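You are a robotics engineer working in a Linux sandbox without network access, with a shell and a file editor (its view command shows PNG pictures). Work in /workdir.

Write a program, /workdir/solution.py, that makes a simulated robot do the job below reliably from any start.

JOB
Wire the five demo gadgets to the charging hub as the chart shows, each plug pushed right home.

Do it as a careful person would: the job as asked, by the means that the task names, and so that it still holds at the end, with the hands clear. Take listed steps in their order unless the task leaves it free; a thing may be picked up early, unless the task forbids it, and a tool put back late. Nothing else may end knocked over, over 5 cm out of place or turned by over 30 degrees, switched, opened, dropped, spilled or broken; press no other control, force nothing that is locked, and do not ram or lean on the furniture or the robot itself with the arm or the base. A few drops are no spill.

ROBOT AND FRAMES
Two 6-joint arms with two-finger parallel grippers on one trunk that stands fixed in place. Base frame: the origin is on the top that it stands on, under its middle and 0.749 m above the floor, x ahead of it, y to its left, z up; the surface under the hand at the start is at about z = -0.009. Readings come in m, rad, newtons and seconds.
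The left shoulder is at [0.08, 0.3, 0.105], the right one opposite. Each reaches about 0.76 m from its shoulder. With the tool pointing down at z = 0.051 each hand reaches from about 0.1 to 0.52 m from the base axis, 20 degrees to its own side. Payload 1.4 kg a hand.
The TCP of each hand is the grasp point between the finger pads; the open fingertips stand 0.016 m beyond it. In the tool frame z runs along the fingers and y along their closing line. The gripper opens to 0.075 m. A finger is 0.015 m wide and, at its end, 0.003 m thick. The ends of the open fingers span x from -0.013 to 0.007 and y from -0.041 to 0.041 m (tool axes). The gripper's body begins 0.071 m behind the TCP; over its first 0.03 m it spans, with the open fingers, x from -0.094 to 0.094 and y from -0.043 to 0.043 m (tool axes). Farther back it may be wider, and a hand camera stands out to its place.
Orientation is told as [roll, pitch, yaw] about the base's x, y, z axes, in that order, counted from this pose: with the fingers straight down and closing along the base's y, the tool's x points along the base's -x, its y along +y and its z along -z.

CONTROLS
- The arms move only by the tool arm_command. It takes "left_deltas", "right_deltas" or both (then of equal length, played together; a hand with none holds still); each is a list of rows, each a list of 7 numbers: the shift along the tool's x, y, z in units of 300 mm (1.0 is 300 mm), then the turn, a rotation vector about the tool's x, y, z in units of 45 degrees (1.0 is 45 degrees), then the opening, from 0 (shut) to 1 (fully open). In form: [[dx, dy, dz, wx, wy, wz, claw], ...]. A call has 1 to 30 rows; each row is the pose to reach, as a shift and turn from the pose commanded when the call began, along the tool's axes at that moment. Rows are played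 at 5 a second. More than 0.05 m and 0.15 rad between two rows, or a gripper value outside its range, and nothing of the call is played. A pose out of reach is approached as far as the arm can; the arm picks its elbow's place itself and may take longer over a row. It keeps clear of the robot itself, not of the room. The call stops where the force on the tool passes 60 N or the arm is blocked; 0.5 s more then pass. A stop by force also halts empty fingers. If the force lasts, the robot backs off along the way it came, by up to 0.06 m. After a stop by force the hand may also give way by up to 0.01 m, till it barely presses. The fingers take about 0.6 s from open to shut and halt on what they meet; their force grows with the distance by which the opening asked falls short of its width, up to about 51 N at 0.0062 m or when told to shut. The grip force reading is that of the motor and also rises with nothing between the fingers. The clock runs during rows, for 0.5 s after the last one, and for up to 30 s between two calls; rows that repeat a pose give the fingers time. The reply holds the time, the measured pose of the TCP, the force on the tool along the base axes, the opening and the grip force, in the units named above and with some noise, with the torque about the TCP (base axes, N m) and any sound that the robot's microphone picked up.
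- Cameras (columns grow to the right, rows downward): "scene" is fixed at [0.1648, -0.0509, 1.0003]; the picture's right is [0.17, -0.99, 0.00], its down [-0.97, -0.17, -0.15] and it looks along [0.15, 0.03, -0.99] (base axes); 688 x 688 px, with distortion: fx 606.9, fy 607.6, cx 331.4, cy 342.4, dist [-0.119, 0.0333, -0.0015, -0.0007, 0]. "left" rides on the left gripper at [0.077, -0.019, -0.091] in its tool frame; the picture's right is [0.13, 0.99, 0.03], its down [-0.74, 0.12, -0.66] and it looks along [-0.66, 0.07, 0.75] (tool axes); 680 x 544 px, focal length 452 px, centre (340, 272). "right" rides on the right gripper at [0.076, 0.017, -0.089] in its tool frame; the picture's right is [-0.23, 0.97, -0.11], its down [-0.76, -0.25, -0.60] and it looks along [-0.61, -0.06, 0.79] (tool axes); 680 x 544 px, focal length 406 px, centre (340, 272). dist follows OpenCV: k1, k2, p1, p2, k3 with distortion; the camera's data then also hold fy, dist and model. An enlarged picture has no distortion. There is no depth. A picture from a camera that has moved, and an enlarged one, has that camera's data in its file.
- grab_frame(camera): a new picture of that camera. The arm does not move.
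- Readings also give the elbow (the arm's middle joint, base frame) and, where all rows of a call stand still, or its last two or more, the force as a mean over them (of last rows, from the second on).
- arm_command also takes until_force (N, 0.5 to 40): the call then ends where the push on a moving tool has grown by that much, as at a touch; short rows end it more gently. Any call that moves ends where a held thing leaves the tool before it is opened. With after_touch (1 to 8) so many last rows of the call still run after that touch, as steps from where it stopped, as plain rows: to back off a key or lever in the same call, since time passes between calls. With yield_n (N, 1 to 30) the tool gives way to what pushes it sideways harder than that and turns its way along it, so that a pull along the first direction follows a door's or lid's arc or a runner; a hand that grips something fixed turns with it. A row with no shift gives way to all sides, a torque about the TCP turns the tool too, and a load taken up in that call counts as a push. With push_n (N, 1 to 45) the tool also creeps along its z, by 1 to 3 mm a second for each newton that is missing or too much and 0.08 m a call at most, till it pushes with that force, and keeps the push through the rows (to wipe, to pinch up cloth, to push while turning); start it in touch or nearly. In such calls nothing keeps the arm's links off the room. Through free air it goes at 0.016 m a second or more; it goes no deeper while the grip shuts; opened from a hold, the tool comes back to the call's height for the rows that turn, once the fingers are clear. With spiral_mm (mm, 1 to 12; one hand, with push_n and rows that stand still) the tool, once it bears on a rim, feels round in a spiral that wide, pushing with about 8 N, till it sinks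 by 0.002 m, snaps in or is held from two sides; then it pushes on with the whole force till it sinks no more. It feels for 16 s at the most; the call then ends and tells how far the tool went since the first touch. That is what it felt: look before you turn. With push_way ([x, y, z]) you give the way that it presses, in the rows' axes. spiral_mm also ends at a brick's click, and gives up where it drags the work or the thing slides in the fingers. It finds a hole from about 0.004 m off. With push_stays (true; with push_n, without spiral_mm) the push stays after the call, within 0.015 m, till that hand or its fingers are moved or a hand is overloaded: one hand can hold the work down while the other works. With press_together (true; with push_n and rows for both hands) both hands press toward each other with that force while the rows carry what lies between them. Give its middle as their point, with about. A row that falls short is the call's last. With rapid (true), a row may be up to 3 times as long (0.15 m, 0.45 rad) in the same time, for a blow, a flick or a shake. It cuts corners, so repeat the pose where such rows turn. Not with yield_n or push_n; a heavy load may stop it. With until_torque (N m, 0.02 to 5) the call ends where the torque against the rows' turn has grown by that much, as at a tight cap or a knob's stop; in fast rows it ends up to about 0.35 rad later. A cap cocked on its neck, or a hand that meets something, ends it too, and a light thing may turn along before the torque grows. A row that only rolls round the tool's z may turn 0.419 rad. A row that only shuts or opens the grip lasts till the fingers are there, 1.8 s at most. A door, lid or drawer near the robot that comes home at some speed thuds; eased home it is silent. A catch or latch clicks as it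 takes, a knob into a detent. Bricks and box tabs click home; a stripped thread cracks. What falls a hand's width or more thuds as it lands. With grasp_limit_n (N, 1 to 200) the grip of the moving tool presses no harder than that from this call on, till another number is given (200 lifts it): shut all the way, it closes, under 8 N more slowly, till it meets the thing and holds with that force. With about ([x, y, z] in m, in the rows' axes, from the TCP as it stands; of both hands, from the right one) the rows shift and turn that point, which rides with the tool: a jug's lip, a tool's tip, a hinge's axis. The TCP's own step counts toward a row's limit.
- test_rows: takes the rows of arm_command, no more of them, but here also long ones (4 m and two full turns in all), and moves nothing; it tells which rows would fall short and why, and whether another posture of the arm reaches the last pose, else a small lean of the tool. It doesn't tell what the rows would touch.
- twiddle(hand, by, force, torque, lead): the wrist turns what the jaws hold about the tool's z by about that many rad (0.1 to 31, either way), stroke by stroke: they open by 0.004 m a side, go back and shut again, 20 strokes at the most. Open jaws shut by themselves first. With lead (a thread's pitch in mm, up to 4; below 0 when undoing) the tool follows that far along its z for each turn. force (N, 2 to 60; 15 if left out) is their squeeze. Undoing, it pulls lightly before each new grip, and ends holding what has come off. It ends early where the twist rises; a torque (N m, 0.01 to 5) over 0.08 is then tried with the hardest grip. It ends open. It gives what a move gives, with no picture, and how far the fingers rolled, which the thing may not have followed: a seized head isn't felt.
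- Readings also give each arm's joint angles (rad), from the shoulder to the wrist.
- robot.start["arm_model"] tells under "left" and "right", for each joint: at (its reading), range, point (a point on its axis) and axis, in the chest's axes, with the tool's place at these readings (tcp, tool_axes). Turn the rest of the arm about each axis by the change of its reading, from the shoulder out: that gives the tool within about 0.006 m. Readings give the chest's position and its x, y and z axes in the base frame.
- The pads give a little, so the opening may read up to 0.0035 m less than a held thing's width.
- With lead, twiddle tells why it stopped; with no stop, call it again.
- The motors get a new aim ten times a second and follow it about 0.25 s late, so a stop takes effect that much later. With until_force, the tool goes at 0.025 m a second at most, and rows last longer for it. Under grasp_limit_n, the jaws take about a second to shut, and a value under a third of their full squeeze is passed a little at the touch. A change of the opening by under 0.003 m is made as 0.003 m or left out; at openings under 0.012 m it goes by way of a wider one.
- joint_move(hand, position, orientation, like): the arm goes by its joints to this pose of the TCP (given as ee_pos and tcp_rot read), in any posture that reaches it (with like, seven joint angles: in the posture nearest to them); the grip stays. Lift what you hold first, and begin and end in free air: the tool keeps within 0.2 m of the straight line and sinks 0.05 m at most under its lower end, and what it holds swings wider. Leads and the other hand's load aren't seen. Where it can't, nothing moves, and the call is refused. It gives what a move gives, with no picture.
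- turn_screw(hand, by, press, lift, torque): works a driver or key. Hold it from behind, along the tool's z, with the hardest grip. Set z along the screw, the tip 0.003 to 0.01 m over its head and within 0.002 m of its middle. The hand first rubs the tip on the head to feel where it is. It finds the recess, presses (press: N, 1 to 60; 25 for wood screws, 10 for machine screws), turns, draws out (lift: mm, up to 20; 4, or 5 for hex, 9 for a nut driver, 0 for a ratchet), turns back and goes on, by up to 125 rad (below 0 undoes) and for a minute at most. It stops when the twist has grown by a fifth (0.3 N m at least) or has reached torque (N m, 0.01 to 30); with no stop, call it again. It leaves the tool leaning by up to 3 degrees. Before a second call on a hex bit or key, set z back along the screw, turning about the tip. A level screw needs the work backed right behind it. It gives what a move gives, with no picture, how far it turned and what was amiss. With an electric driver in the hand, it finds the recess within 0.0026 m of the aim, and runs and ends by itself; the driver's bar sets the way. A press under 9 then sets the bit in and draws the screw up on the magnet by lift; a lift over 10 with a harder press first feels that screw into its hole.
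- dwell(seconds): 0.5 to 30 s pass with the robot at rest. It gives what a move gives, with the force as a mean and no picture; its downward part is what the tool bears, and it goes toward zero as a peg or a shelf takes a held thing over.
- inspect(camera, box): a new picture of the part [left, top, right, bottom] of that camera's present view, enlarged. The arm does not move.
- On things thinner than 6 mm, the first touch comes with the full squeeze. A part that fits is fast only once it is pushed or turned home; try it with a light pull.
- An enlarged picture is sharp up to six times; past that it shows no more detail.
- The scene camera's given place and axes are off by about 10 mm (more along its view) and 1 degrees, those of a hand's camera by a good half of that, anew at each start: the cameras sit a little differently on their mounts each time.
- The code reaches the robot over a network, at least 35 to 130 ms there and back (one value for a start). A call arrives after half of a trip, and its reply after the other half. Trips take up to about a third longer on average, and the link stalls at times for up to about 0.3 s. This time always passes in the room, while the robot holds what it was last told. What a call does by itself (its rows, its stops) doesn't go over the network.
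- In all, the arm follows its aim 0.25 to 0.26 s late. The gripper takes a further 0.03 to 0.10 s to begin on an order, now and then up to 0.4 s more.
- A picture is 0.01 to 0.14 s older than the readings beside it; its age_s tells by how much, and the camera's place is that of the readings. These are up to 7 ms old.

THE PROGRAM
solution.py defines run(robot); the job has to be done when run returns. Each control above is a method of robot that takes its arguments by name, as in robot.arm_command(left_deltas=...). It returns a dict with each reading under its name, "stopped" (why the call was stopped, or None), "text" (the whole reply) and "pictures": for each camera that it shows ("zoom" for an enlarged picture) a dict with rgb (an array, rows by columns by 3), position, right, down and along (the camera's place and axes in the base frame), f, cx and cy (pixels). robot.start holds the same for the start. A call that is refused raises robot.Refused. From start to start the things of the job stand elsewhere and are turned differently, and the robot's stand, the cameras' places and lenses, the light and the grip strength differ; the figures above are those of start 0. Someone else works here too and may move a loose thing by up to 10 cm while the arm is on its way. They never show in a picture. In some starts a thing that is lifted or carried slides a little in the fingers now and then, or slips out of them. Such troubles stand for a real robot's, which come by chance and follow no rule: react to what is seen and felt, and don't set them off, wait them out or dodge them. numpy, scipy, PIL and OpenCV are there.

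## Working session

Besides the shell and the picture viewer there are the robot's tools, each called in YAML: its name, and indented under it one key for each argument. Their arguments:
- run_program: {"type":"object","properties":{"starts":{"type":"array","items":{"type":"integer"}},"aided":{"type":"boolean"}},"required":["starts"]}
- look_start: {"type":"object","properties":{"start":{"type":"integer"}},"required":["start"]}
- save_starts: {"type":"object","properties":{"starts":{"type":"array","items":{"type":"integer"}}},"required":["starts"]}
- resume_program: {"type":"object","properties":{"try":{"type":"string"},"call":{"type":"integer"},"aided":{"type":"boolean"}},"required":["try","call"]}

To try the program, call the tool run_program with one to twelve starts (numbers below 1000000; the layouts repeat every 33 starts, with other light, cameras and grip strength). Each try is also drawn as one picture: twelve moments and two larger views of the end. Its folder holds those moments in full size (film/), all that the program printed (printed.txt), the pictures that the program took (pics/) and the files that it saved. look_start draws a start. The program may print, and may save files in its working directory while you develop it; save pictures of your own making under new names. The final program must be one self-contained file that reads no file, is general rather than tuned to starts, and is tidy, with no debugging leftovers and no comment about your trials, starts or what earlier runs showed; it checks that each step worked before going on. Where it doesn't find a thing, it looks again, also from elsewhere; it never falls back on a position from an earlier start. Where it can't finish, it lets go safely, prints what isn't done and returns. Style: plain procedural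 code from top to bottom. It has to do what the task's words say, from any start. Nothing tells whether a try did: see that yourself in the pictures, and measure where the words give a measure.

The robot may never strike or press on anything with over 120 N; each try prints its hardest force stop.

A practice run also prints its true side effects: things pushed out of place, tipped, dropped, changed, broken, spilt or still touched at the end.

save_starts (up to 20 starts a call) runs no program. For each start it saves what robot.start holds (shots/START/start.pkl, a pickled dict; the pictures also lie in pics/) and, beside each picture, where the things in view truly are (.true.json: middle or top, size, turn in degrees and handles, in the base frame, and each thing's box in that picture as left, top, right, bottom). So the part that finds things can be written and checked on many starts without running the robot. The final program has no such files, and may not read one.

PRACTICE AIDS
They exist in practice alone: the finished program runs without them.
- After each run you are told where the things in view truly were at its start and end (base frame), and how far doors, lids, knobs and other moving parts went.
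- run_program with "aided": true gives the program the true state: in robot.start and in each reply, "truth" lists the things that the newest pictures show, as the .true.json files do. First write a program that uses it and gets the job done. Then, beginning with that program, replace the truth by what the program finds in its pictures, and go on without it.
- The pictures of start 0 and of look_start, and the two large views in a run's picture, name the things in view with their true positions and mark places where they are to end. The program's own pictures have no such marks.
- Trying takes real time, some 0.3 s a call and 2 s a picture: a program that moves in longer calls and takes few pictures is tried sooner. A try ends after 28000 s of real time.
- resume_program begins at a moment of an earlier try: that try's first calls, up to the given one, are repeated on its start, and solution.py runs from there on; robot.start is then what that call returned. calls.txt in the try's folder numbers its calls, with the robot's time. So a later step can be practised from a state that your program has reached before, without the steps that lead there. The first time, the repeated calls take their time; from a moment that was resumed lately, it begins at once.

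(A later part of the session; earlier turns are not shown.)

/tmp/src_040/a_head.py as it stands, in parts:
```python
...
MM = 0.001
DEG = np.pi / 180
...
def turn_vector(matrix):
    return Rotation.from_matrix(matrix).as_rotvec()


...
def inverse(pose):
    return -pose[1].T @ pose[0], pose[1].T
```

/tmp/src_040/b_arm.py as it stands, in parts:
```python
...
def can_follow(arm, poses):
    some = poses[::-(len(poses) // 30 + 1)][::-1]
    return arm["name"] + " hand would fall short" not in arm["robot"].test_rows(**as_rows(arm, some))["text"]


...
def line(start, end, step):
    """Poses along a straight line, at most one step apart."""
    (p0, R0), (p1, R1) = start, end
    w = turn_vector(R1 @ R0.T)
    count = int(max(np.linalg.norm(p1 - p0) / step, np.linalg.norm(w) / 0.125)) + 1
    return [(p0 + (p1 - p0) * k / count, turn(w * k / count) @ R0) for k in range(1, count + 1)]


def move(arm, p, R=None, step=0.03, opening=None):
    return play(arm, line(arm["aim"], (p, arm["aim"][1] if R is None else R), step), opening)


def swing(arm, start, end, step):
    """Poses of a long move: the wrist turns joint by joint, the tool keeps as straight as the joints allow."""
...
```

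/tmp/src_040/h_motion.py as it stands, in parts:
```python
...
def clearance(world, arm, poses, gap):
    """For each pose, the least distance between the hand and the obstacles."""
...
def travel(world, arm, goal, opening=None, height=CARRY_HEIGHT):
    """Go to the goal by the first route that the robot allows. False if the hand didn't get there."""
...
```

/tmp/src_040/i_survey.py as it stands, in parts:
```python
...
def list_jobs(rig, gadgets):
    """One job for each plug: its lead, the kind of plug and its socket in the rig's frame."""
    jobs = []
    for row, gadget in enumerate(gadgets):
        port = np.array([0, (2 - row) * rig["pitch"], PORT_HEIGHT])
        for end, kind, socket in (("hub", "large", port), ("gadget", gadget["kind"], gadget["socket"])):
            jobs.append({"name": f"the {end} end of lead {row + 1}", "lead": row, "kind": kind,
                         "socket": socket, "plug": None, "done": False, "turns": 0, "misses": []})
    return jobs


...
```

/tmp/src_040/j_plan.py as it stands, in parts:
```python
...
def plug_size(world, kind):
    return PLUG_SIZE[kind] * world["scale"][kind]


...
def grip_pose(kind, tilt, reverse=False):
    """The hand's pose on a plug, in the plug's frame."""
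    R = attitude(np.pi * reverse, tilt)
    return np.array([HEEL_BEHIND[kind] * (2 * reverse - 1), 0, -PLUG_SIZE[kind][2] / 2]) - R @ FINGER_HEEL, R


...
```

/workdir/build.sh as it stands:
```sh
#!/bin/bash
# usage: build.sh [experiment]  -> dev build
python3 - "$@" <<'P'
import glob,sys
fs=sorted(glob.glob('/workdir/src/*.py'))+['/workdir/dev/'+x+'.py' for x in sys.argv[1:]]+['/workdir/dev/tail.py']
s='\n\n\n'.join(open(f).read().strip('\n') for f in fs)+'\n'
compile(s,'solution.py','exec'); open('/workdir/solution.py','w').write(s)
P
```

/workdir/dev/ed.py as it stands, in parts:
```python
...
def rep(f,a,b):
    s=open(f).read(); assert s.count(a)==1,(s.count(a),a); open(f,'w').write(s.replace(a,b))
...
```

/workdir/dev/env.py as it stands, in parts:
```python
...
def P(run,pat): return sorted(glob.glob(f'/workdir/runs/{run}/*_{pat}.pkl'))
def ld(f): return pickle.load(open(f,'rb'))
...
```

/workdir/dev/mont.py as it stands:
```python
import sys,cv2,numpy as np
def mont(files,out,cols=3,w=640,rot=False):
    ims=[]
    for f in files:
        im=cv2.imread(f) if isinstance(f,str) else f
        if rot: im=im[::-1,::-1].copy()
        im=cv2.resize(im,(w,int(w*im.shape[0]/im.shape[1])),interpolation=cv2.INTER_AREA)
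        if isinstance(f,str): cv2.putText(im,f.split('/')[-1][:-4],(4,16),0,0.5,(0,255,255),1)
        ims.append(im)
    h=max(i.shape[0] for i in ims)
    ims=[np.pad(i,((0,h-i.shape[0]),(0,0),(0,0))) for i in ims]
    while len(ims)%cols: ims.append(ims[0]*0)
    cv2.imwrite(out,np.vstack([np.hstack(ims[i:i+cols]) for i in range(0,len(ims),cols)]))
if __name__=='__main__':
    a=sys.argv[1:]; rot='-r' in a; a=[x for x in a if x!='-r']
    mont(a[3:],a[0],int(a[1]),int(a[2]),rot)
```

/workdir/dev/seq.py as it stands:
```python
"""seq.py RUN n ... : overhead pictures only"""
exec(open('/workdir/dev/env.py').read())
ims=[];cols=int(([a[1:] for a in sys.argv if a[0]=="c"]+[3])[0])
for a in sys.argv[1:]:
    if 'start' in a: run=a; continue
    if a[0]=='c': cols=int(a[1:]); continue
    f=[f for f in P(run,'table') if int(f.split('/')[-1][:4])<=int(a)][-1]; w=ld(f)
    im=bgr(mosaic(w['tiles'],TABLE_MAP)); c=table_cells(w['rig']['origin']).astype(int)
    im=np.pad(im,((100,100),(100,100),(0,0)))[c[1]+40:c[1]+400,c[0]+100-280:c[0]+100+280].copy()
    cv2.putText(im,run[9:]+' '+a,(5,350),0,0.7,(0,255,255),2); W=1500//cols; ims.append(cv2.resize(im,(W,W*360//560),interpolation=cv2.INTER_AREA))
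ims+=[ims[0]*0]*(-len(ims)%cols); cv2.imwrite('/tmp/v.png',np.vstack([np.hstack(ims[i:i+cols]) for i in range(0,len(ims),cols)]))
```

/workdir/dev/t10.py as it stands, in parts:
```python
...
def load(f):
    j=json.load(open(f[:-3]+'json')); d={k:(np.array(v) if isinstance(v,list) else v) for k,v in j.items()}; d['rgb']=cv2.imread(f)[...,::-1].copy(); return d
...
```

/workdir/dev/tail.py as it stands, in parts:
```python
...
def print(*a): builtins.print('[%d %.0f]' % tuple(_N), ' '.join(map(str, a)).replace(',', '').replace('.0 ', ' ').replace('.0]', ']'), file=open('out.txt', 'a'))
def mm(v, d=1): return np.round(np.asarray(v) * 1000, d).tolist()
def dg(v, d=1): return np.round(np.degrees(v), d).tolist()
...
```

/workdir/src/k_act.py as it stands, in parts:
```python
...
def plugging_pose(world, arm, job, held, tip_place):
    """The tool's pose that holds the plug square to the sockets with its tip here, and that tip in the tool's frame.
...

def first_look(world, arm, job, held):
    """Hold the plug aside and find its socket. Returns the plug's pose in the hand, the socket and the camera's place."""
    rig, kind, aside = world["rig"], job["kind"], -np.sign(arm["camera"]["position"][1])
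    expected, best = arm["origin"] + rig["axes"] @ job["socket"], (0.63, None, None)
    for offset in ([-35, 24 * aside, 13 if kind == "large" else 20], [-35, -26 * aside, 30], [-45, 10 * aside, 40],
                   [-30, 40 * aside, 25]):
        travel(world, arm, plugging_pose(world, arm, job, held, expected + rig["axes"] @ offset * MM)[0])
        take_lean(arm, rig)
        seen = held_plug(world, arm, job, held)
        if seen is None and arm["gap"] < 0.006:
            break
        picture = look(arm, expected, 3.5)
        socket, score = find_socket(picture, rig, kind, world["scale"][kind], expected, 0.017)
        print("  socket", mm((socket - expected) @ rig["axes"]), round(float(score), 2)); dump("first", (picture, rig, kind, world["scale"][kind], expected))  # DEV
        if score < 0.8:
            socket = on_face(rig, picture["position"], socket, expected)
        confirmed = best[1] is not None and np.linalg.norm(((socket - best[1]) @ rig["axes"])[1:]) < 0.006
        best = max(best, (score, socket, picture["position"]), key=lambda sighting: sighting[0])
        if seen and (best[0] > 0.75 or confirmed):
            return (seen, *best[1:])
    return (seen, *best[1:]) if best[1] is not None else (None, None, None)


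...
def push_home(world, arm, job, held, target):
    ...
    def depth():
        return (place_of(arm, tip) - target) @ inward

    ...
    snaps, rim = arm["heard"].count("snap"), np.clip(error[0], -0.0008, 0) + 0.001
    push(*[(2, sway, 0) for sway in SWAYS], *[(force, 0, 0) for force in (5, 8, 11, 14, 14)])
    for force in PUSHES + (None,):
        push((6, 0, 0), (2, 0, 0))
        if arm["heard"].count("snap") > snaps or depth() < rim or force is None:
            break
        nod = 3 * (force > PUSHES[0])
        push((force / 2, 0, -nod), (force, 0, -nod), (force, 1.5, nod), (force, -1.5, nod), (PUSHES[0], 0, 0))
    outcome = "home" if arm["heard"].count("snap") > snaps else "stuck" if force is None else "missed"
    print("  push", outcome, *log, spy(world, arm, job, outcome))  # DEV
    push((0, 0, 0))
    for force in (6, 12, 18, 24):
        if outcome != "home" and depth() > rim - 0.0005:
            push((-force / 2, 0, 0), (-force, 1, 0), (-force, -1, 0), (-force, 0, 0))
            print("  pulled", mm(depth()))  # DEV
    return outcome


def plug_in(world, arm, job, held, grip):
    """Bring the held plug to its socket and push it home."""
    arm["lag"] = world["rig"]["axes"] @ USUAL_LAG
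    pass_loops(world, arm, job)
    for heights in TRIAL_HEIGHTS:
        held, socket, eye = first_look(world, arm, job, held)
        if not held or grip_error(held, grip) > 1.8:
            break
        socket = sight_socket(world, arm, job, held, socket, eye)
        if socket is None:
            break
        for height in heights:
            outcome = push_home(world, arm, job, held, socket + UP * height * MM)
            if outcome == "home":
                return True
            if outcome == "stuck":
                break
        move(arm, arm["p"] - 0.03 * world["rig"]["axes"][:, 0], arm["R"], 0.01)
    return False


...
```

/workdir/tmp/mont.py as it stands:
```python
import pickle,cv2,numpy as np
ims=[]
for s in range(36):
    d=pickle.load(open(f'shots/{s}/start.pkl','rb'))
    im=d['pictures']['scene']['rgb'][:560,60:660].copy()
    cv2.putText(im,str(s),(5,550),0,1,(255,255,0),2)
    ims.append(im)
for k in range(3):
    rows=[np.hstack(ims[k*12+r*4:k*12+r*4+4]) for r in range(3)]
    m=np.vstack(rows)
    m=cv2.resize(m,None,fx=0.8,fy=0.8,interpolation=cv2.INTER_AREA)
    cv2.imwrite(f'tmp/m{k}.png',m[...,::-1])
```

```bash
cd /workdir && cat dev/res.py; cut -c1-200 dev/xres.py | tail -30; cat dev/e40.py; sed -n '478,512p' runs/040_start65/calls.txt | cut -c1-120
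```

```text
"""res.py DURATION RUN n [n...] RUN n : make dev/xres.py holding the world at these table dumps; prints the calls to resume from"""
exec(open('/workdir/dev/env.py').read())
import re,base64,zlib
def plain(x):
    if isinstance(x,np.ndarray): return {'__a':x.tolist()}
    if isinstance(x,np.generic): return x.item()
    if isinstance(x,dict): return {plain(k):plain(v) for k,v in x.items()}
    if isinstance(x,(list,tuple)): return type(x)(plain(v) for v in x)
    return x
S=[]
for a in sys.argv[2:]:
    if 'start' in a: run=a; continue
    f=[f for f in P(run,'table') if int(f.split('/')[-1][:4])<=int(a)][-1]; w=ld(f); n=int(f.split('/')[-1][:4])
    log=open(f'/workdir/runs/{run}/out.txt').read(); nums=lambda s:np.array(s.split(),float)
    s=int(run.split('start')[1]); arms=arms0(s%33)
    if s>32:
        for x in arms: x['camera']=w['hands'][x['name']=='right']['mount']
    if 'hands' in w:
        for x,h in zip(arms,w['hands']): x.update(h)
    else:
        err=nums(re.search(r'calibration \[(.*?)\]',log).group(1)).reshape(2,7)*DEG; o=nums(re.search(r' rig \[(.*?)\]',log).group(1))*MM
        tips=re.findall(r'tips .* \[([-\d. ]+)\]\n',log)
        for k,x in enumerate(arms):
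            true_up(x,err[k]); x['camera shift']=nums(tips[-2+k] if len(tips)==2 else tips[-k])*MM
            x['origin']=o+w['rig']['axes']@nums(re.findall(r'ports %s \[(.*?)\]'%x['name'],log)[-1])*MM
            x['aim']=np.array([0.17,0.5*x['side'],0.15]),attitude(0.5*x['side'],0.2); x['opening']=0.03
    for x in arms: x.pop('robot'); x['camera']={k:v for k,v in x['camera'].items() if k!='rgb'}
    for k in ('tiles','truth','gadgets','plugs','hands'): w.pop(k,None)
    t=min((abs(int(c)-n),int(t)) for c,t in re.findall(r'^\[(\d+) (\d+)\] ORDER',log,re.M))[1]
    w['arms']=arms; S.append((t,plain(w))); print(run,'call',n,'t',t)
open('/workdir/dev/xres.py','w').write('''
import base64, zlib
_S = %r
def _back(x):
    if isinstance(x, dict): return np.array(x['__a']) if '__a' in x else {k: _back(v) for k, v in x.items()}
    return type(x)(_back(v) for v in x) if isinstance(x, (list, tuple)) else x
def run(robot):
    global LIMIT
    reply = robot.dwell(seconds=0.5)
    world = _back(min(pickle.loads(zlib.decompress(base64.b64decode(_S))), key=lambda s: abs(s[0] - reply['t']))[1])
    LIMIT = reply['t'] + %s
    world.update(robot=robot, view=robot.grab_frame(camera='scene')['pictures']['scene'])
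    for arm in world['arms']:
        arm['robot'] = robot; arm['camera']['rgb'] = np.zeros((544, 680, 3), np.uint8); note_readings(arm, reply)
    for job in world['jobs']:
        job['turns'] = min(job['turns'], 1); job['misses'] = []
    wire_up(world)
''' % (base64.b64encode(zlib.compress(pickle.dumps(S))).decode(),sys.argv[1]))

import base64, zlib
_S = 'eJyUfXk8VVH3t4wpkiKUUJQmFZJG11AdpUGkEsl0zeM1yzyFpEjGRCqpyBTJ0DWrhOuaqZCiyRAhmt59nZtzz/b0vL+nP/qc9nfdddZea+29vnuffU4+rNdYmOYx0f6cjVp3ZAOzZ9S6MC5nc6KLpIMYkUSyJUV5RoWxnDtnEAVwhBzwa8z9xYAoQo47dP1Tyw
def _back(x):
    if isinstance(x, dict): return np.array(x['__a']) if '__a' in x else {k: _back(v) for k, v in x.items()}
    return type(x)(_back(v) for v in x) if isinstance(x, (list, tuple)) else x
def run(robot):
    global LIMIT
    reply = robot.dwell(seconds=0.5)
    world = _back(min(pickle.loads(zlib.decompress(base64.b64decode(_S))), key=lambda s: abs(s[0] - reply['t']))[1])
    LIMIT = reply['t'] + 100
    world.update(robot=robot, view=robot.grab_frame(camera='scene')['pictures']['scene'])
    for arm in world['arms']:
        arm['robot'] = robot; arm['camera']['rgb'] = np.zeros((544, 680, 3), np.uint8); note_readings(arm, reply)
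    for job in world['jobs']:
        job['turns'] = min(job['turns'], 1); job['misses'] = []
    wire_up(world)
def wire_up(world):
    robot = world["robot"]
    arm = min(world["arms"], key=lambda a: abs(a["p"][1]))
    arm["aim"], arm["opening"] = (arm["p"], arm["R"]), 0
    inward, left, _ = world["rig"]["axes"].T
    pose = arm["aim"]; tip = FINGER_HEEL + pose[1].T @ (0.027 * inward + 0.006 * UP); t0 = place_of(arm, tip)
    def show(tag):
        r = robot.inspect(camera="scene", box=[100, 100, 600, 600])
        print(tag, mm((place_of(arm, tip) - t0) @ world["rig"]["axes"]), [(t["name"][:3], t["centre"], t["tilt"]) for t in r["truth"] if "large" in t["name"] and np.linalg.norm(t["centre"] - t0) < 0.04])
        dump("seat", take_tiles(world, t0[None], 0.3 * MM))
    show("before")
    for force in (14, 19, 24):
        play(arm, through([arm["aim"]] + [wound_up(arm, pose, tip, (f - 2) * inward) for f in (force / 2, force, force, 6, 2)]))
        show(force)
    let_go(arm); park(world, arm); show("after")
478 591.1 s arm_command
479 592.4 s arm_command
480 594.6 s arm_command
481 596.1 s arm_command
482 596.9 s arm_command
483 598.3 s arm_command
484 599.6 s arm_command
485 599.9 s test_rows
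486 605.1 s arm_command
487 605.2 s inspect
488 605.4 s inspect
489 605.6 s inspect
490 607.1 s test_rows
491 607.4 s test_rows
492 612.2 s arm_command
493 612.3 s inspect
494 612.7 s test_rows
495 614.2 s arm_command
496 614.3 s inspect
497 615.3 s arm_command
498 616.4 s arm_command
499 617.4 s arm_command
500 618.5 s arm_command
501 619.3 s arm_command
502 620.1 s arm_command
503 621.5 s arm_command
504 622.8 s arm_command
505 622.9 s inspect
506 623.4 s test_rows
507 623.5 s test_rows
508 627.5 s arm_command
509 627.6 s grab_frame
510 627.8 s inspect
511 628.1 s inspect
512 629.0 s arm_command
```

```bash
cd /workdir && ls runs/040_start65 | grep -v pkl; ls runs/040_start65/film
```

```text
calls.txt
film
film.png
out.txt
pics
printed.txt
solution.py
00_0s.png
01_53s.png
02_93s.png
03_152s.png
04_241s.png
05_367s.png
06_511s.png
07_700s.png
08_860s.png
09_1063s.png
10_1243s.png
11_1487s.png
```

View /workdir/runs/040_start65/film.png

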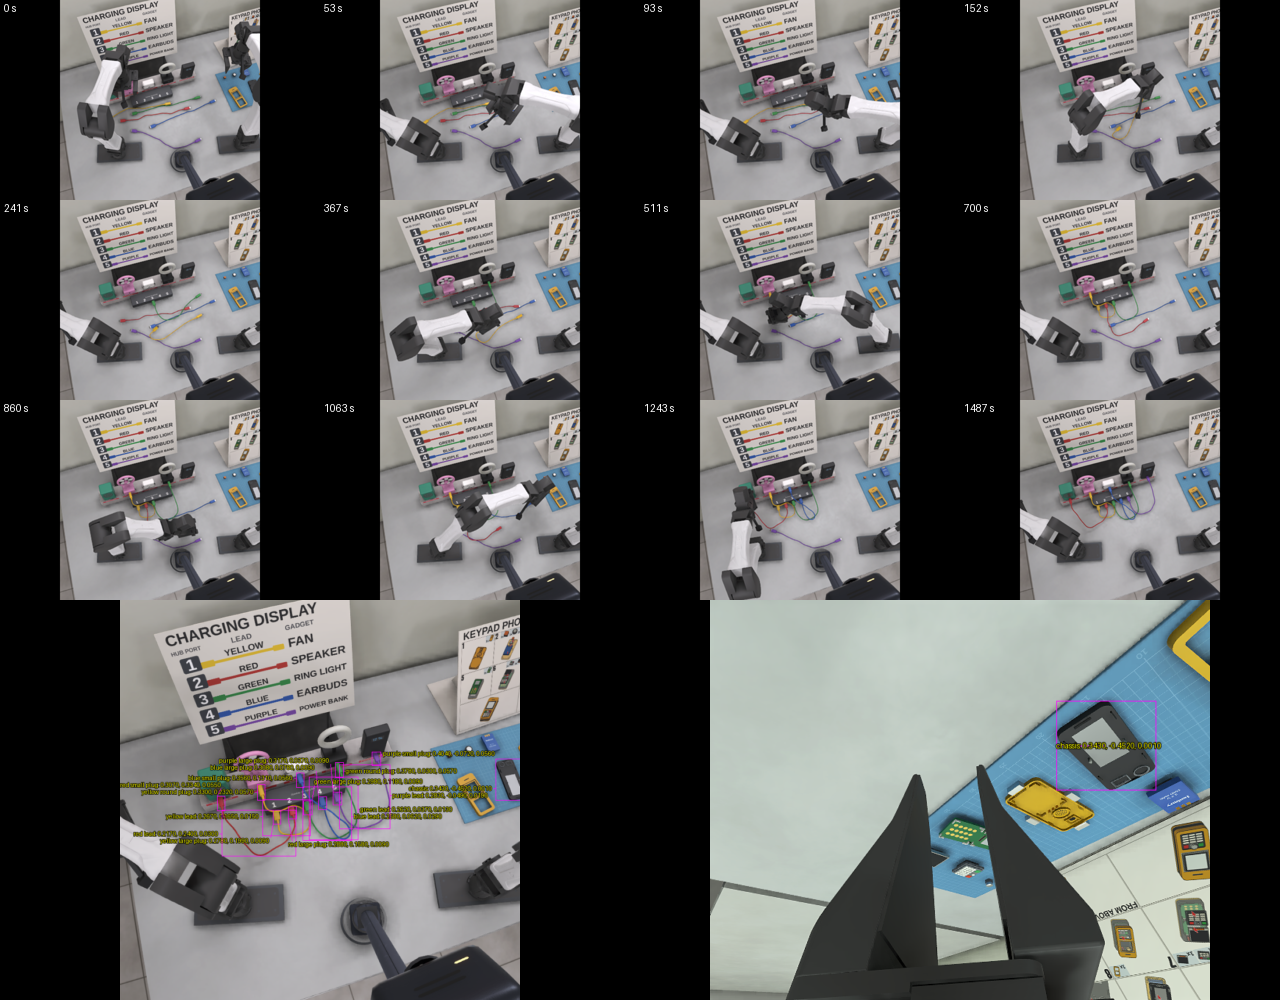

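```bash
cd /workdir && python3 dev/res.py 100 040_start65 489 && cat > dev/e41.py <<'E'
def wire_up(world):
    arm, rig = world["arms"][0], world["rig"]
    job = next(j for j in world["jobs"] if j["lead"] == 1 and j["kind"] == "small")
    print("socket", mm(arm["origin"] + rig["axes"] @ job["socket"]), dg(rig["heading"]), dg(arm["errors"]), dg(turn_vector(arm["lean"])), mm(arm["camera"]["position"]))
    expected = arm["origin"] + rig["axes"] @ job["socket"]
    for tilt in (43, 35):
      held = inverse(grip_pose("small", tilt * DEG))
      for v in (-26, 0, 24):
        print("tilt", tilt, "v", v)
        for w in (60, 40, 20, 0, -8):
            row = []
            for u in (-65, -55, -45, -35, -25, -16):
                far = plugging_pose(world, arm, job, held, expected + rig["axes"] @ [50, v, w] * MM)[0]
                goal = plugging_pose(world, arm, job, held, expected + rig["axes"] @ [u, v, w] * MM)[0]
                way = swing(arm, arm["aim"], (far[0] + [0, 0.1, 0.08], far[1]), 0.05) + [far] + line(far, goal, 0.02)
                row.append("%s%4.0f" % ("+" if can_follow(arm, way) else "X", 1000 * clearance(world, arm, [goal], 0.012)[0]))
            print("w", w, *row)
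E
./build.sh xres e41
```

```text
040_start65 call 489 t 605
```

resume_program:
  try: "040_start65"
  call: 486
  aided: true

```text
start 65: the program ran to its end; ended at 633 s after 182 calls; force stops 0; side effects: none; picture: runs/042_start65/film.png
truly, at the start (base frame, m): yellow lead middle [0.275, 0.215, -0.007]; yellow large plug middle [0.218, 0.37, -0.006], turned 36.0 degrees; yellow round plug middle [0.295, 0.043, -0.004], turned -173.0 degrees; red lead middle [0.238, 0.113, -0.007]; red large plug middle [0.219, 0.281, -0.006], turned 3.0 degrees; red small plug middle [0.262, -0.054, -0.006], turned -170.0 degrees; green lead middle [0.286, 0.052, -0.007]; green large plug middle [0.254, 0.22, -0.006], turned 11.0 degrees; green round plug middle [0.318, -0.119, -0.004], turned -169.0 degrees; blue lead middle [0.235, -0.034, -0.008]; blue large plug middle [0.18, 0.127, -0.006], turned 19.0 degrees; blue small plug middle [0.29, -0.196, -0.006], turned -161.0 degrees; purple lead middle [0.098, 0.068, -0.008]; purple large plug middle [0.161, 0.223, -0.006], turned -11.0 degrees; purple small plug middle [0.09, -0.09, -0.006], turned -157.0 degrees; camera module middle [0.426, -0.289, 0.004], turned -77.0 degrees
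truly, at the end (base frame, m): yellow lead middle [0.267, 0.165, 0.015]; yellow large plug middle [0.278, 0.199, 0.009], turned -80.0 degrees; yellow round plug middle [0.33, 0.232, 0.057], turned -37.0 degrees; red lead middle [0.217, 0.038, -0.003]; red large plug middle [0.289, 0.157, 0.009], turned -75.0 degrees; red small plug middle [0.272, -0.102, -0.005], turned -132.0 degrees; green lead middle [0.259, 0.04, 0.017]; green large plug middle [0.298, 0.118, 0.009], turned -77.0 degrees; green round plug middle [0.378, 0.03, 0.057], turned -77.0 degrees; blue lead middle [0.236, -0.034, -0.008]; blue large plug middle [0.186, 0.129, -0.006], turned 16.0 degrees; blue small plug middle [0.29, -0.196, -0.006], turned -161.0 degrees; purple lead middle [0.095, 0.071, -0.008]; purple large plug middle [0.16, 0.225, -0.006], turned -19.0 degrees; purple small plug middle [0.09, -0.09, -0.006], turned -160.0 degrees; chassis middle [0.343, -0.452, 0.001], turned -83.0 degrees
```

```bash
cd /workdir && cut -d']' -f2- runs/042_start65/out.txt; sed -n 1,129p src/f_hand.py
```

```text
 socket [330.7 350.1 60.2] 14.9 [-0.1 -0 0 0.1 -0.5 1.1 -2.7] [-0.5 0.3 -1.7] [76 -17.8 -91.5]
 tilt 43 v -26
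 w 60 + -17 + -18 +  -9 +   1 +  11 +  19
 w 40 + -18 + -18 +  -9 +   1 +  11 +  19
 w 20 X -22 + -18 +  -9 +   1 +  11 +  12
 w 0 X -22 X -18 +  -9 +   1 +  11 +  12
 w -8 X -22 X -18 +  -9 +   1 +  11 +  12
 tilt 43 v 0
 w 60 X -18 + -18 + -15 +  -6 +   4 +  13
 w 40 X -35 X -25 X -15 +  -6 +   4 +  13
 w 20 X -35 X -25 X -15 X  -6 +   4 +  12
 w 0 X -35 X -25 X -15 X  -6 +   4 +  12
 w -8 X -35 X -25 X -15 X  -6 +   4 +  12
 tilt 43 v 24
 w 60 X -18 X -18 X -18 + -12 +  -2 +   6
 w 40 X -38 X -31 X -22 X -12 X  -2 +   6
 w 20 X -41 X -31 X -22 X -12 X  -2 +   6
 w 0 X -41 X -31 X -22 X -12 X  -2 +   6
 w -8 X -41 X -31 X -22 X -12 X  -2 +   6
 tilt 35 v -26
 w 60 +  -5 +  -5 +   0 +   8 +  17 +  15
 w 40 + -18 + -15 +  -5 +   5 +  14 +  12
 w 20 + -18 + -15 +  -5 +   5 +   9 +   0
 w 0 X -18 + -15 +  -5 +   5 +   9 +   0
 w -8 X -18 + -15 +  -5 +   5 +   9 +   0
 tilt 35 v 0
 w 60 +  -5 +  -5 +  -4 +   2 +  11 +  15
 w 40 X -25 + -21 + -12 +  -2 +   8 +  12
 w 20 X -31 X -21 X -12 +  -2 +   8 +   0
 w 0 X -31 X -21 X -12 X  -2 +   8 +   0
 w -8 X -31 X -21 X -12 X  -2 +   8 +   0
 tilt 35 v 24
 w 60 X  -5 +  -5 +  -5 +  -2 +   5 +  13
 w 40 X -25 X -25 X -18 +  -8 +   1 +  10
 w 20 X -37 X -28 X -18 X  -8 +   1 +   1
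 w 0 X -37 X -28 X -18 X  -8 X   1 +   1
 w -8 X -37 X -28 X -18 X  -8 X   1 +   1
def body_points(size):
    """Corners of a plug's body: a bevelled box with rounded long edges, about its middle."""
    length, width, height, radius = size[:4]
    angles = np.concatenate([np.linspace(k * 90, k * 90 + 90, 5) for k in range(4)]) * DEG
    corners = np.repeat([[1, 1], [-1, 1], [-1, -1], [1, -1]], 5, axis=0) * (np.array([width, height]) / 2 - radius)
    ways = np.column_stack([np.cos(angles), np.sin(angles)])
    rings = ((0, 0.4 * radius), (0.4 * radius, 0), (length - 0.15 * radius, 0), (length, 0.15 * radius))
    return np.vstack([np.column_stack([np.full(20, x - length / 2), corners + (radius - cut) * ways]) for x, cut in rings])


def outline(picture, body, p, R):
    """Evenly spaced points of the body's outline (plug frame) and the outward direction at each (picture)."""
    pixels = project(picture, p + body @ R.T)
    order = cv2.convexHull(pixels.astype(np.float32), returnPoints=False)[:, 0]
    order = np.r_[order, order[0]]
    edges = np.diff(pixels[order], axis=0)
    run = np.r_[0, np.cumsum(np.linalg.norm(edges, axis=1))]
    where = np.interp((np.arange(100) + 0.5) / 100 * run[-1], run, np.arange(len(run)))
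    k, share = where.astype(int), (where % 1)[:, None]
    return body[order[k]] * (1 - share) + body[order[k + 1]] * share, unit(edges[k][:, ::-1] * [1, -1])


def colour_edges(image, mask, pixels, normals, reach):
    """How far along each normal the colour ends, and whether it clearly does."""
    steps = np.arange(-reach - 4, reach + 5)
    cover = sample(mask, pixels[:, None] + normals[:, None] * steps[:, None])
    k = np.cumsum(cover - 0.5, axis=1)[:, 4:-5].argmax(1) + 4
    near = np.take_along_axis(cover, k[:, None] + np.arange(-3, 5), axis=1)
    clear = (near[:, :3].mean(1) > 0.55) & (near[:, -3:].mean(1) < 0.45)
    shift = steps[k] + 0.5
    colours = sample(image, pixels[:, None] + normals[:, None] * (shift[:, None] + np.arange(-5, 4))[..., None])
    inner, outer = colours[:, :2].mean(1, keepdims=True), colours[:, -2:].mean(1, keepdims=True)
    shares = ((colours - outer) * (inner - outer)).sum(2) / (((inner - outer) ** 2).sum(2) + 1)
    shift += np.clip(shares, 0, 1).sum(1) - 5.5
    found = pixels + normals * shift[:, None]
    return shift, clear & ((found > 5) & (found < np.array(mask.shape[::-1]) - 6)).all(1)


def fit_outline(picture, mask, reaches, size, start, prior, spread, hidden=None):
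    """Pose of a plug from its outline, and the share of the outline that agrees.

    The prior pose holds within the spread: three lengths and three angles along the prior's own axes.
    Where the hidden mask is set, only the plug's rear end can be seen.
    """
    image, body = picture["rgb"].astype(np.float32), body_points(size)
    per_mm = picture["f"] * MM / ((start[0] - picture["position"]) @ picture["along"])
    x = np.r_[prior[1].T @ (start[0] - prior[0]), turn_vector(prior[1].T @ start[1])] / spread

    def pose(x):
        return prior[0] + prior[1] @ (x * spread)[:3], prior[1] @ turn((x * spread)[3:])

    def gaps(x):
        p, R = pose(x)
        return ((project(picture, p + points @ R.T) - targets) * normals).sum(1) / per_mm

    def misfit(x, slack):
        errors = gaps(x)[clear] / slack
        return np.r_[errors / np.sqrt(1 + errors ** 2 / 2), x]

    for reach in reaches:
        p, R = pose(x)
        points, normals = outline(picture, body, p, R)
        pixels = project(picture, p + points @ R.T)
        shift, clear = colour_edges(image, mask, pixels, normals, int(reach * per_mm) + 1)
        if hidden is not None:
            clear &= (sample(hidden, pixels[None])[0] == 0) | (points[:, 0] < 1.5 * MM - size[0] / 2)
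        targets = pixels + normals * shift[:, None]
        x = x + optimize.least_squares(lambda change: misfit(x + change, 0.3 * reach), np.zeros(6), max_nfev=15).x
    picture["dbg"] = pixels, targets, clear, gaps(x)  # DEV
    return (*pose(x), np.mean(clear & (np.abs(gaps(x)) < 0.25)))


def fit_plug(picture, hue, *details):
    """The best of the fits from far and from near, with and without the plug's glow on the things beside it."""
    mask, faintest = (colour_masks(picture["rgb"], [hue], palest)[0] for palest in (0.13, 0.07))
    chroma = np.ptp(cv2.GaussianBlur(picture["rgb"], (0, 0), 1), axis=2).astype(np.float32)
    chroma /= np.percentile(np.r_[chroma[mask > 0.9], 1], 75) + 1
    gloss = np.ones((int(0.02 * picture["f"]) * 2 + 1, 1))
    body = np.minimum(cv2.morphologyEx(mask * np.clip(8 * chroma - 1.5, 0, 1), cv2.MORPH_CLOSE, gloss), faintest)
    fits = [fit_outline(picture, each, FIT_REACHES[first:], *details) for each in (body, mask) for first in (0, 3)]
    k = np.argmax([fit[2] for fit in fits]); fit_outline(picture, (body, mask)[k // 2], FIT_REACHES[3 * (k % 2):], *details)  # DEV
    return max(fits, key=lambda fit: fit[2])


def thickest_spot(picture, mask, crossing, expected, radius):
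    """Where a plug-sized patch of the colour lies near the expected place, at that place's distance."""
    distance = np.linalg.norm(expected - picture["position"])
    per_m = picture["f"] / distance
    joined = cv2.morphologyEx(mask, cv2.MORPH_CLOSE, np.ones((int(0.0035 * per_m) * 2 + 1,) * 2))
    solid = (mask > 0.5) | ((joined > 0.5) & (cv2.dilate(crossing, np.ones((7, 7))) > 0.5))
    depth = cv2.distanceTransform(np.pad(solid, 1).astype(np.uint8), cv2.DIST_L2, 5)[1:-1, 1:-1]
    count, _, stats, middles = cv2.connectedComponentsWithStats((depth > 0.004 * per_m).astype(np.uint8))
    apart = np.linalg.norm(middles[1:] - project(picture, expected), axis=1) / per_m
    apart[stats[1:, cv2.CC_STAT_AREA] > (0.025 * per_m) ** 2] = np.inf
    if count < 2 or apart.min() > radius:
        return None
    return picture["position"] + distance * rays(picture, middles[1 + apart.argmin()])


def fingertip_offset(pictures, gap):
    """Shift of the camera (tool axes) that puts the fingertips where they really are.

    The pictures show the same open fingers against different parts of the table.
    """
    step = 0.15 * MM
    plane = grid(FINGERTIP, UP, np.arange(-0.035, 0.045, step), np.eye(3)[1], np.arange(-0.06, 0.06, step))
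    dark = np.ones(plane.shape[:2], np.uint8)
    for picture in pictures:
        value = cv2.GaussianBlur(picture["rgb"].max(2), (0, 0), 1)
        limit = np.percentile(value, [4, 65]) @ [0.55, 0.45]
        dark &= sample((value < limit).astype(np.uint8), project(picture, picture["p"] + plane @ picture["R"].T))
    dark = cv2.morphologyEx(dark, cv2.MORPH_OPEN, np.ones((7, 7)))
    beyond = cv2.dilate(np.roll(dark, -1, 0), np.ones((15, 51)), anchor=(25, 0))
    tips = []
    for column, row in cv2.connectedComponentsWithStats(dark & ~beyond)[3][1:].astype(int):
        end, finger = (dark[max(row - rows, 0):row + 1, max(column - 40, 0):column + 41] for rows in (9, 70))
        if end.any(0).sum() * step < 0.005 and finger.shape == (71, 81) and finger.any(1).all():
            tips.append(plane[row, column - 40] + [0, step * np.nonzero(end)[1].mean(), 0])
    pairs = [(a, b) for a, b in itertools.combinations(tips, 2) if abs(a[2] - b[2]) < 0.003 and abs(a[1] - b[1]) > 0.7 * gap]
    if len(pairs) != 1:
        return None
    tips = pairs[0]
    scale = (gap + FINGERTIP_THICKNESS) / np.linalg.norm(tips[0] - tips[1])
    eye = (pictures[0]["position"] - pictures[0]["p"]) @ pictures[0]["R"]
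    offset = FINGERTIP - (eye + scale * (np.mean(tips, 0) - eye))
    print("tips", mm(tips), round(scale, 4), mm(offset))  # DEV
    return offset if np.linalg.norm(offset) < 0.03 else None
```

```bash
cd /workdir && cat > /tmp/q.py <<'E'
exec(open('/workdir/dev/env.py').read())
import json,glob
for run in sorted(glob.glob('runs/040_start*')):
    run=run[5:]; s=int(run.split('start')[1])
    w=ld(P(run,'table')[0]); T=w['truth']
    T0={}
    for f in glob.glob(f'shots/{s%33}/**/*.true.json',recursive=True):
        d=json.load(open(f))
        for t in (d if isinstance(d,list) else d.get('things',d.get('truth',[]))): T0[t['name']]=t
    names=[n for n in T if n in T0 and 'plug' in n]
    d=np.array([np.array(T[n]['centre'])-T0[n]['centre'] for n in names])
    print(s,len(names),mm(np.median(d,0),0),mm(d.std(0),0), mm(w['rig']['origin'],0), dg(w['rig']['heading']))
E
python3 /tmp/q.py; grep -h ' rig ' runs/035_start32/out.txt runs/035_start5/out.txt runs/035_start27/out.txt runs/040_start65/out.txt runs/040_start38/out.txt runs/040_start60/out.txt | cut -c1-120
```

```text
33 10 [-1.0, 0.0, 0.0] [2.0, 6.0, 0.0] [375.0, 5.0, -6.0] 12.5
35 10 [0.0, 0.0, 0.0] [5.0, 7.0, 0.0] [381.0, -124.0, -6.0] -3.7
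38 10 [0.0, 0.0, 0.0] [3.0, 3.0, 0.0] [328.0, -67.0, -3.0] 0.8
44 10 [1.0, -2.0, 0.0] [3.0, 6.0, 0.0] [393.0, -12.0, 1.0] -7.1
47 10 [0.0, 0.0, 0.0] [2.0, 3.0, 0.0] [376.0, 19.0, -4.0] 13.8
50 10 [0.0, 0.0, 0.0] [1.0, 4.0, 0.0] [366.0, -38.0, -3.0] -9.4
51 10 [-1.0, 0.0, 0.0] [3.0, 6.0, 0.0] [374.0, -2.0, 1.0] -1.6
57 10 [0.0, 0.0, 0.0] [1.0, 2.0, 0.0] [380.0, -15.0, -7.0] -10.1
58 10 [0.0, 0.0, 0.0] [1.0, 1.0, 0.0] [391.0, 30.0, -4.0] -14.2
60 10 [-1.0, 1.0, 0.0] [7.0, 2.0, 1.0] [301.0, 13.0, -6.0] 0.4
61 10 [0.0, 0.0, 0.0] [1.0, 1.0, 0.0] [405.0, 48.0, -5.0] -9.6
65 10 [0.0, 0.0, 0.0] [0.0, 1.0, 0.0] [314.0, 124.0, -6.0] 14.9
[52 62] rig [308 125.1 -4] 14.6 41.23
[55 62] rig [332.8 -64.4 -4] 0.8 41.2
[55 62] rig [303 15.8 -4] 0.1 41.2
[51 66] rig [314 123.7 -4] 14.9 41.19
[55 63] rig [328.2 -66.6 -4] 0.8 41.1
[55 62] rig [301.2 12.7 -4] 0.4 41.6
```

```bash
cd /workdir && cat > /tmp/e.py <<'E'
exec(open('/workdir/dev/ed.py').read())
rep(K,'''def first_look(world, arm, job, held):''','''def viewing_pose(world, arm, job, held, socket, offset):
    """The tool's pose with the plug's tip so far (mm) from the socket, or nearer if the arm's base is in the way."""
    axes = world["rig"]["axes"]
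    p, R = plugging_pose(world, arm, job, held, socket + axes @ offset * MM)[0]
    room = clearance({"table": world["table"]}, arm, [(p, R)], arm["gap"])[0]
    return p + axes[:, 0] * np.clip(0.005 - room, 0, -offset[0] * MM - 0.016), R


def first_look(world, arm, job, held):''')
rep(K,'''travel(world, arm, plugging_pose(world, arm, job, held, expected + rig["axes"] @ offset * MM)[0])''','''travel(world, arm, viewing_pose(world, arm, job, held, expected, offset))''')
rep(K,'''move(arm, arm["p"] - 0.03 * world["rig"]["axes"][:, 0], arm["R"], 0.01)''','''move(arm, arm["p"] - 0.02 * world["rig"]["axes"][:, 0], arm["R"], 0.01)''')
rep(K,'''    outcome = "home" if arm["heard"].count("snap") > snaps else "stuck" if force is None else "missed"
''','''    outcome = "home" if arm["heard"].count("snap") > snaps else "stuck" if force is None else "missed"
    if outcome == "home" and depth() < plug_size(world, job["kind"])[4] - 0.001 and job["reseated"] < 2:
        # A plug that catches before it is right in goes no farther: it has to come out again.
        outcome, job["reseated"] = "stuck", job["reseated"] + 1
        print("  SHORT", mm(depth()))  # DEV
''')
rep('/workdir/src/i_survey.py','''"turns": 0, "misses": []})''','''"turns": 0, "reseated": 0, "misses": []})''')
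E
python3 /tmp/e.py; sed -i "s/job\['misses'\] = \[\]/job['misses'] = []; job.setdefault('reseated', 0)/" dev/res.py; ./lg.sh 040_start57 'lower|ORDER|lean' 170 | awk '$1>=426 && $1<=984'
```

```text
426 JOB green round turn 0 ([252 -80] -132 11.3 1.61) truth ([249 -78 0] 142 74) ('shift' 'left' 1.78 [0 -38 0] ([237 -48] 24.0))
430 spot [9 -2 6] [0 13 3] 0.85 0
433 refit [-3 -0.2 1.4] [-1 1.4 -0] 0.88
449 => False
457 JOB green round turn 1 ([240 -49] -40 11.7 1.55) truth ([235 -47 -3] 140 90) ('shift' 'left' 1.59 [0 -20 0] ([241 -44] 11.0))
460 spot [1 -3 3] [15 -3 0] 0.84 0
463 refit [-0.7 0.6 2.9] [4.1 1.6 -0.3] 0.7
482 => False
487 JOB green round turn 2 ([239 -35] 1 12.6 1.51) truth ([233 -36 -3] -178 90) ('plug in' 'right' 0 [0 -40 0] None)
490 spot [4 -3 3] [26 2 2] 0.78 0
493 refit [2.4 -0.6 -1.1] [-0.1 -0.9 0.7] 0.8
503 held [-1.3 -0.6 -6.6] [0.2 -42.1 0.7] 0.4 gap 9.5 1.0
513 refit [7 -0.5 -2.6] [0.1 -2.4 -1] 0.82
524 held [-3.2 -0.4 -6.2] [0.8 -42.4 0.5] 0.41 gap 9.5 1.01
528 held [-2.9 -0.5 -6.2] [1.2 -42.5 0.3] 0.39 gap 9.5 1.019
529 socket [2.6 1.7 -0.5] 0.67
533 held [2.7 -1.2 -7.1] [9.9 -44.9 -0.9] 0.39 gap 9.5 1.019
534 socket [3 -0.5 -0.6] 0.91
552 => False
557 JOB green round turn 3 ([259 -49] -22 13.3 1.55) truth ([253 -48 1] 136 110) ('plug in' 'right' 0.8 [0 -40 0] None)
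560 spot [10 -3 4] [41 -19 8] 0.89 0
563 refit [0.2 1.6 -1.7] [-0.1 0.5 -0.6] 0.89
572 held [-11.5 0.8 -4.8] [-16.1 -24.5 1.6] 0.31 gap 10.2 1.019
583 refit [-0.5 -2.6 2.9] [17.3 -3.1 -2.3] 0.78
592 held poor 0.18
608 STOPPED ["(row 3: the arm would meet the robot's body; short by 0.009 m and 0 "] [211 -16 8]
608 => False
616 GOT CLEAR
626 JOB green round turn 4 ([219 3] -57 11.8 1.58) truth ([215 5 -3] 123 90) ('shift' 'left' 1.55 [0 -20 0] ([232 31] 44.0))
629 spot [6 -2 -1] [29 -3 -0] 0.89 0
632 refit [-0.7 2.1 4.6] [0.8 1.6 -0.6] 0.73
651 => False
655 LOOK WITH HANDS
690 JOB green round turn 5 ([244 38] 24 11.3 1.39) truth ([235 29 -1] 117 104) ('plug in' 'right' 0 [0 -40 0] None)
693 spot [2 -9 4] [0 -12 5] 0.76 0
696 refit [2.6 1.4 0.4] [1 -1.2 0.8] 0.79
706 held poor 0.2
706 TIGHT ROUTE [28.4 30.4 30.4 32.4 32.4]
710 held poor 0.22
711 socket [2.3 1.9 -1.4] 0.91
711 TIGHT ROUTE [30 32 32 34 34]
715 held poor 0.18
716 socket [32.2 -3.1 -29.4] 0.52
720 held poor 0.19
721 socket [33.2 -17.1 -27.8] 0.5
721 TIGHT ROUTE [36.2 38.2 38.2 40.2 40.2]
725 held poor 0.19
726 socket [1.7 2.6 -1.7] 0.92
738 => False
743 JOB green round turn 6 ([294 139] 66 10.5 1.39) truth ([291 135 -3] 64 89) ('plug in' 'right' 0 [0 -40 0] None)
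746 spot [8 -6 3] [-11 -1 1] 0.85 0
749 refit [-10.2 -0.2 3.9] [2.7 -8.3 -3.2] 0.36
760 held poor 0.27
764 held poor 0.13
765 socket [4 1.8 -0.9] 0.91
769 held poor 0.14
770 socket [2.2 9.4 -12.5] 0.53
774 held poor 0.14
775 socket [5.4 0.1 -2.9] 0.69
779 held poor 0.13
780 socket [1.9 2.7 -1.6] 0.91
793 => False
798 JOB green round turn 7 ([304 164] 59 10.6 1.61) truth ([300 160 -1] 59 81) ('plug in' 'right' 0 [0 -40 0] None)
801 spot [8 -6 6] [-3 9 1] 0.86 0
804 refit [-1.4 -0.8 1.1] [-0.7 0.3 -0.3] 0.79
814 held [-5.6 0.4 -8.3] [-2.5 -48.3 -0.7] 0.44 gap 9.5 1.014
821 out of reach
823 => False
832 JOB green round turn 8 ([303 165] 61 10.6 1.62) truth ([300 161 -1] 60 81) ('shift' 'left' 1.22 [0 0 180] ([337 171] -138.0))
835 spot [-15 -1 -9] [-1 8 -2] 0.83 0
838 refit [2.9 0.8 9.6] [-4.6 2.4 0.3] 0.76
858 => False
865 JOB green round turn 9 ([322 163] 53 10.7 1.62) truth ([318 160 -2] 52 83) ('shift' 'right' 1.26 [0 -38 0] ([328 161] 48.0))
868 spot [8 -5 5] [3 7 -0] 0.89 0
871 refit [2.5 -5.1 2.5] [-1.1 0.1 -0.1] 0.56
890 => False
901 JOB green round turn 10 ([308 151] 44 10.8 1.62) truth ([304 148 -2] 44 84) ('shift' 'left' 2.1 [0 -20 0] ([324 115] 54.0))
904 spot [6 2 -4] [-6 4 -1] 0.9 0
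907 refit [-1.1 -1.5 3] [-1.3 0.6 0.1] 0.89
928 => False
933 JOB green round turn 11 ([321 118] 37 12 1.61) truth ([317 115 -2] 38 86) ('plug in' 'right' 0 [0 -40 0] None)
936 spot [10 -6 3] [-21 4 2] 0.9 0
939 refit [-0.5 0.1 1.8] [-0.9 0.6 0.2] 0.87
954 held [-7.5 0.6 -6.6] [0.7 -41.2 -0.3] 0.44 gap 9.5 1.007
958 held [-6.9 0.5 -6.8] [1.1 -41.2 -0.6] 0.44 gap 9.5 1.002
959 socket [0.6 1.7 0.2] 0.91
964 sight [-8.6 -2 -14] [-0.4 -0.4 -7] [0.7 0.5 -4.8] [1.3 1.6 -1.7] [0.9 -1.4 -1.7]
965 close [-0 -1.1 0.9] 0.67
967 poke [0.7 0.9 -1.3] [0.7 0.2 -0.2]
974 heard: snap
975 push home (2 5 0.7 0.8) (2 3.3 0 -0.1) (19 7.5 0.6 0.7) (2 4.7 -0.3 -0.5) (24 9.5 0.4 0.8) (2 7 -0.3 -0.6) (29 12.8 0.6 0.6) (2 10 -0.4 -1.2) 
978 => True
984 JOB yellow large turn 0 ([271 209] 70 16.6 1.72) truth ([269 207 -5] 70 90) ('plug in' 'right' 0.67 [0 -42 0] None)
```

```bash
cd /workdir && grep -c viewing_pose src/k_act.py; python3 dev/seq.py 040_start57 216 343 426 557 743 984 c3
```

```text
2
```

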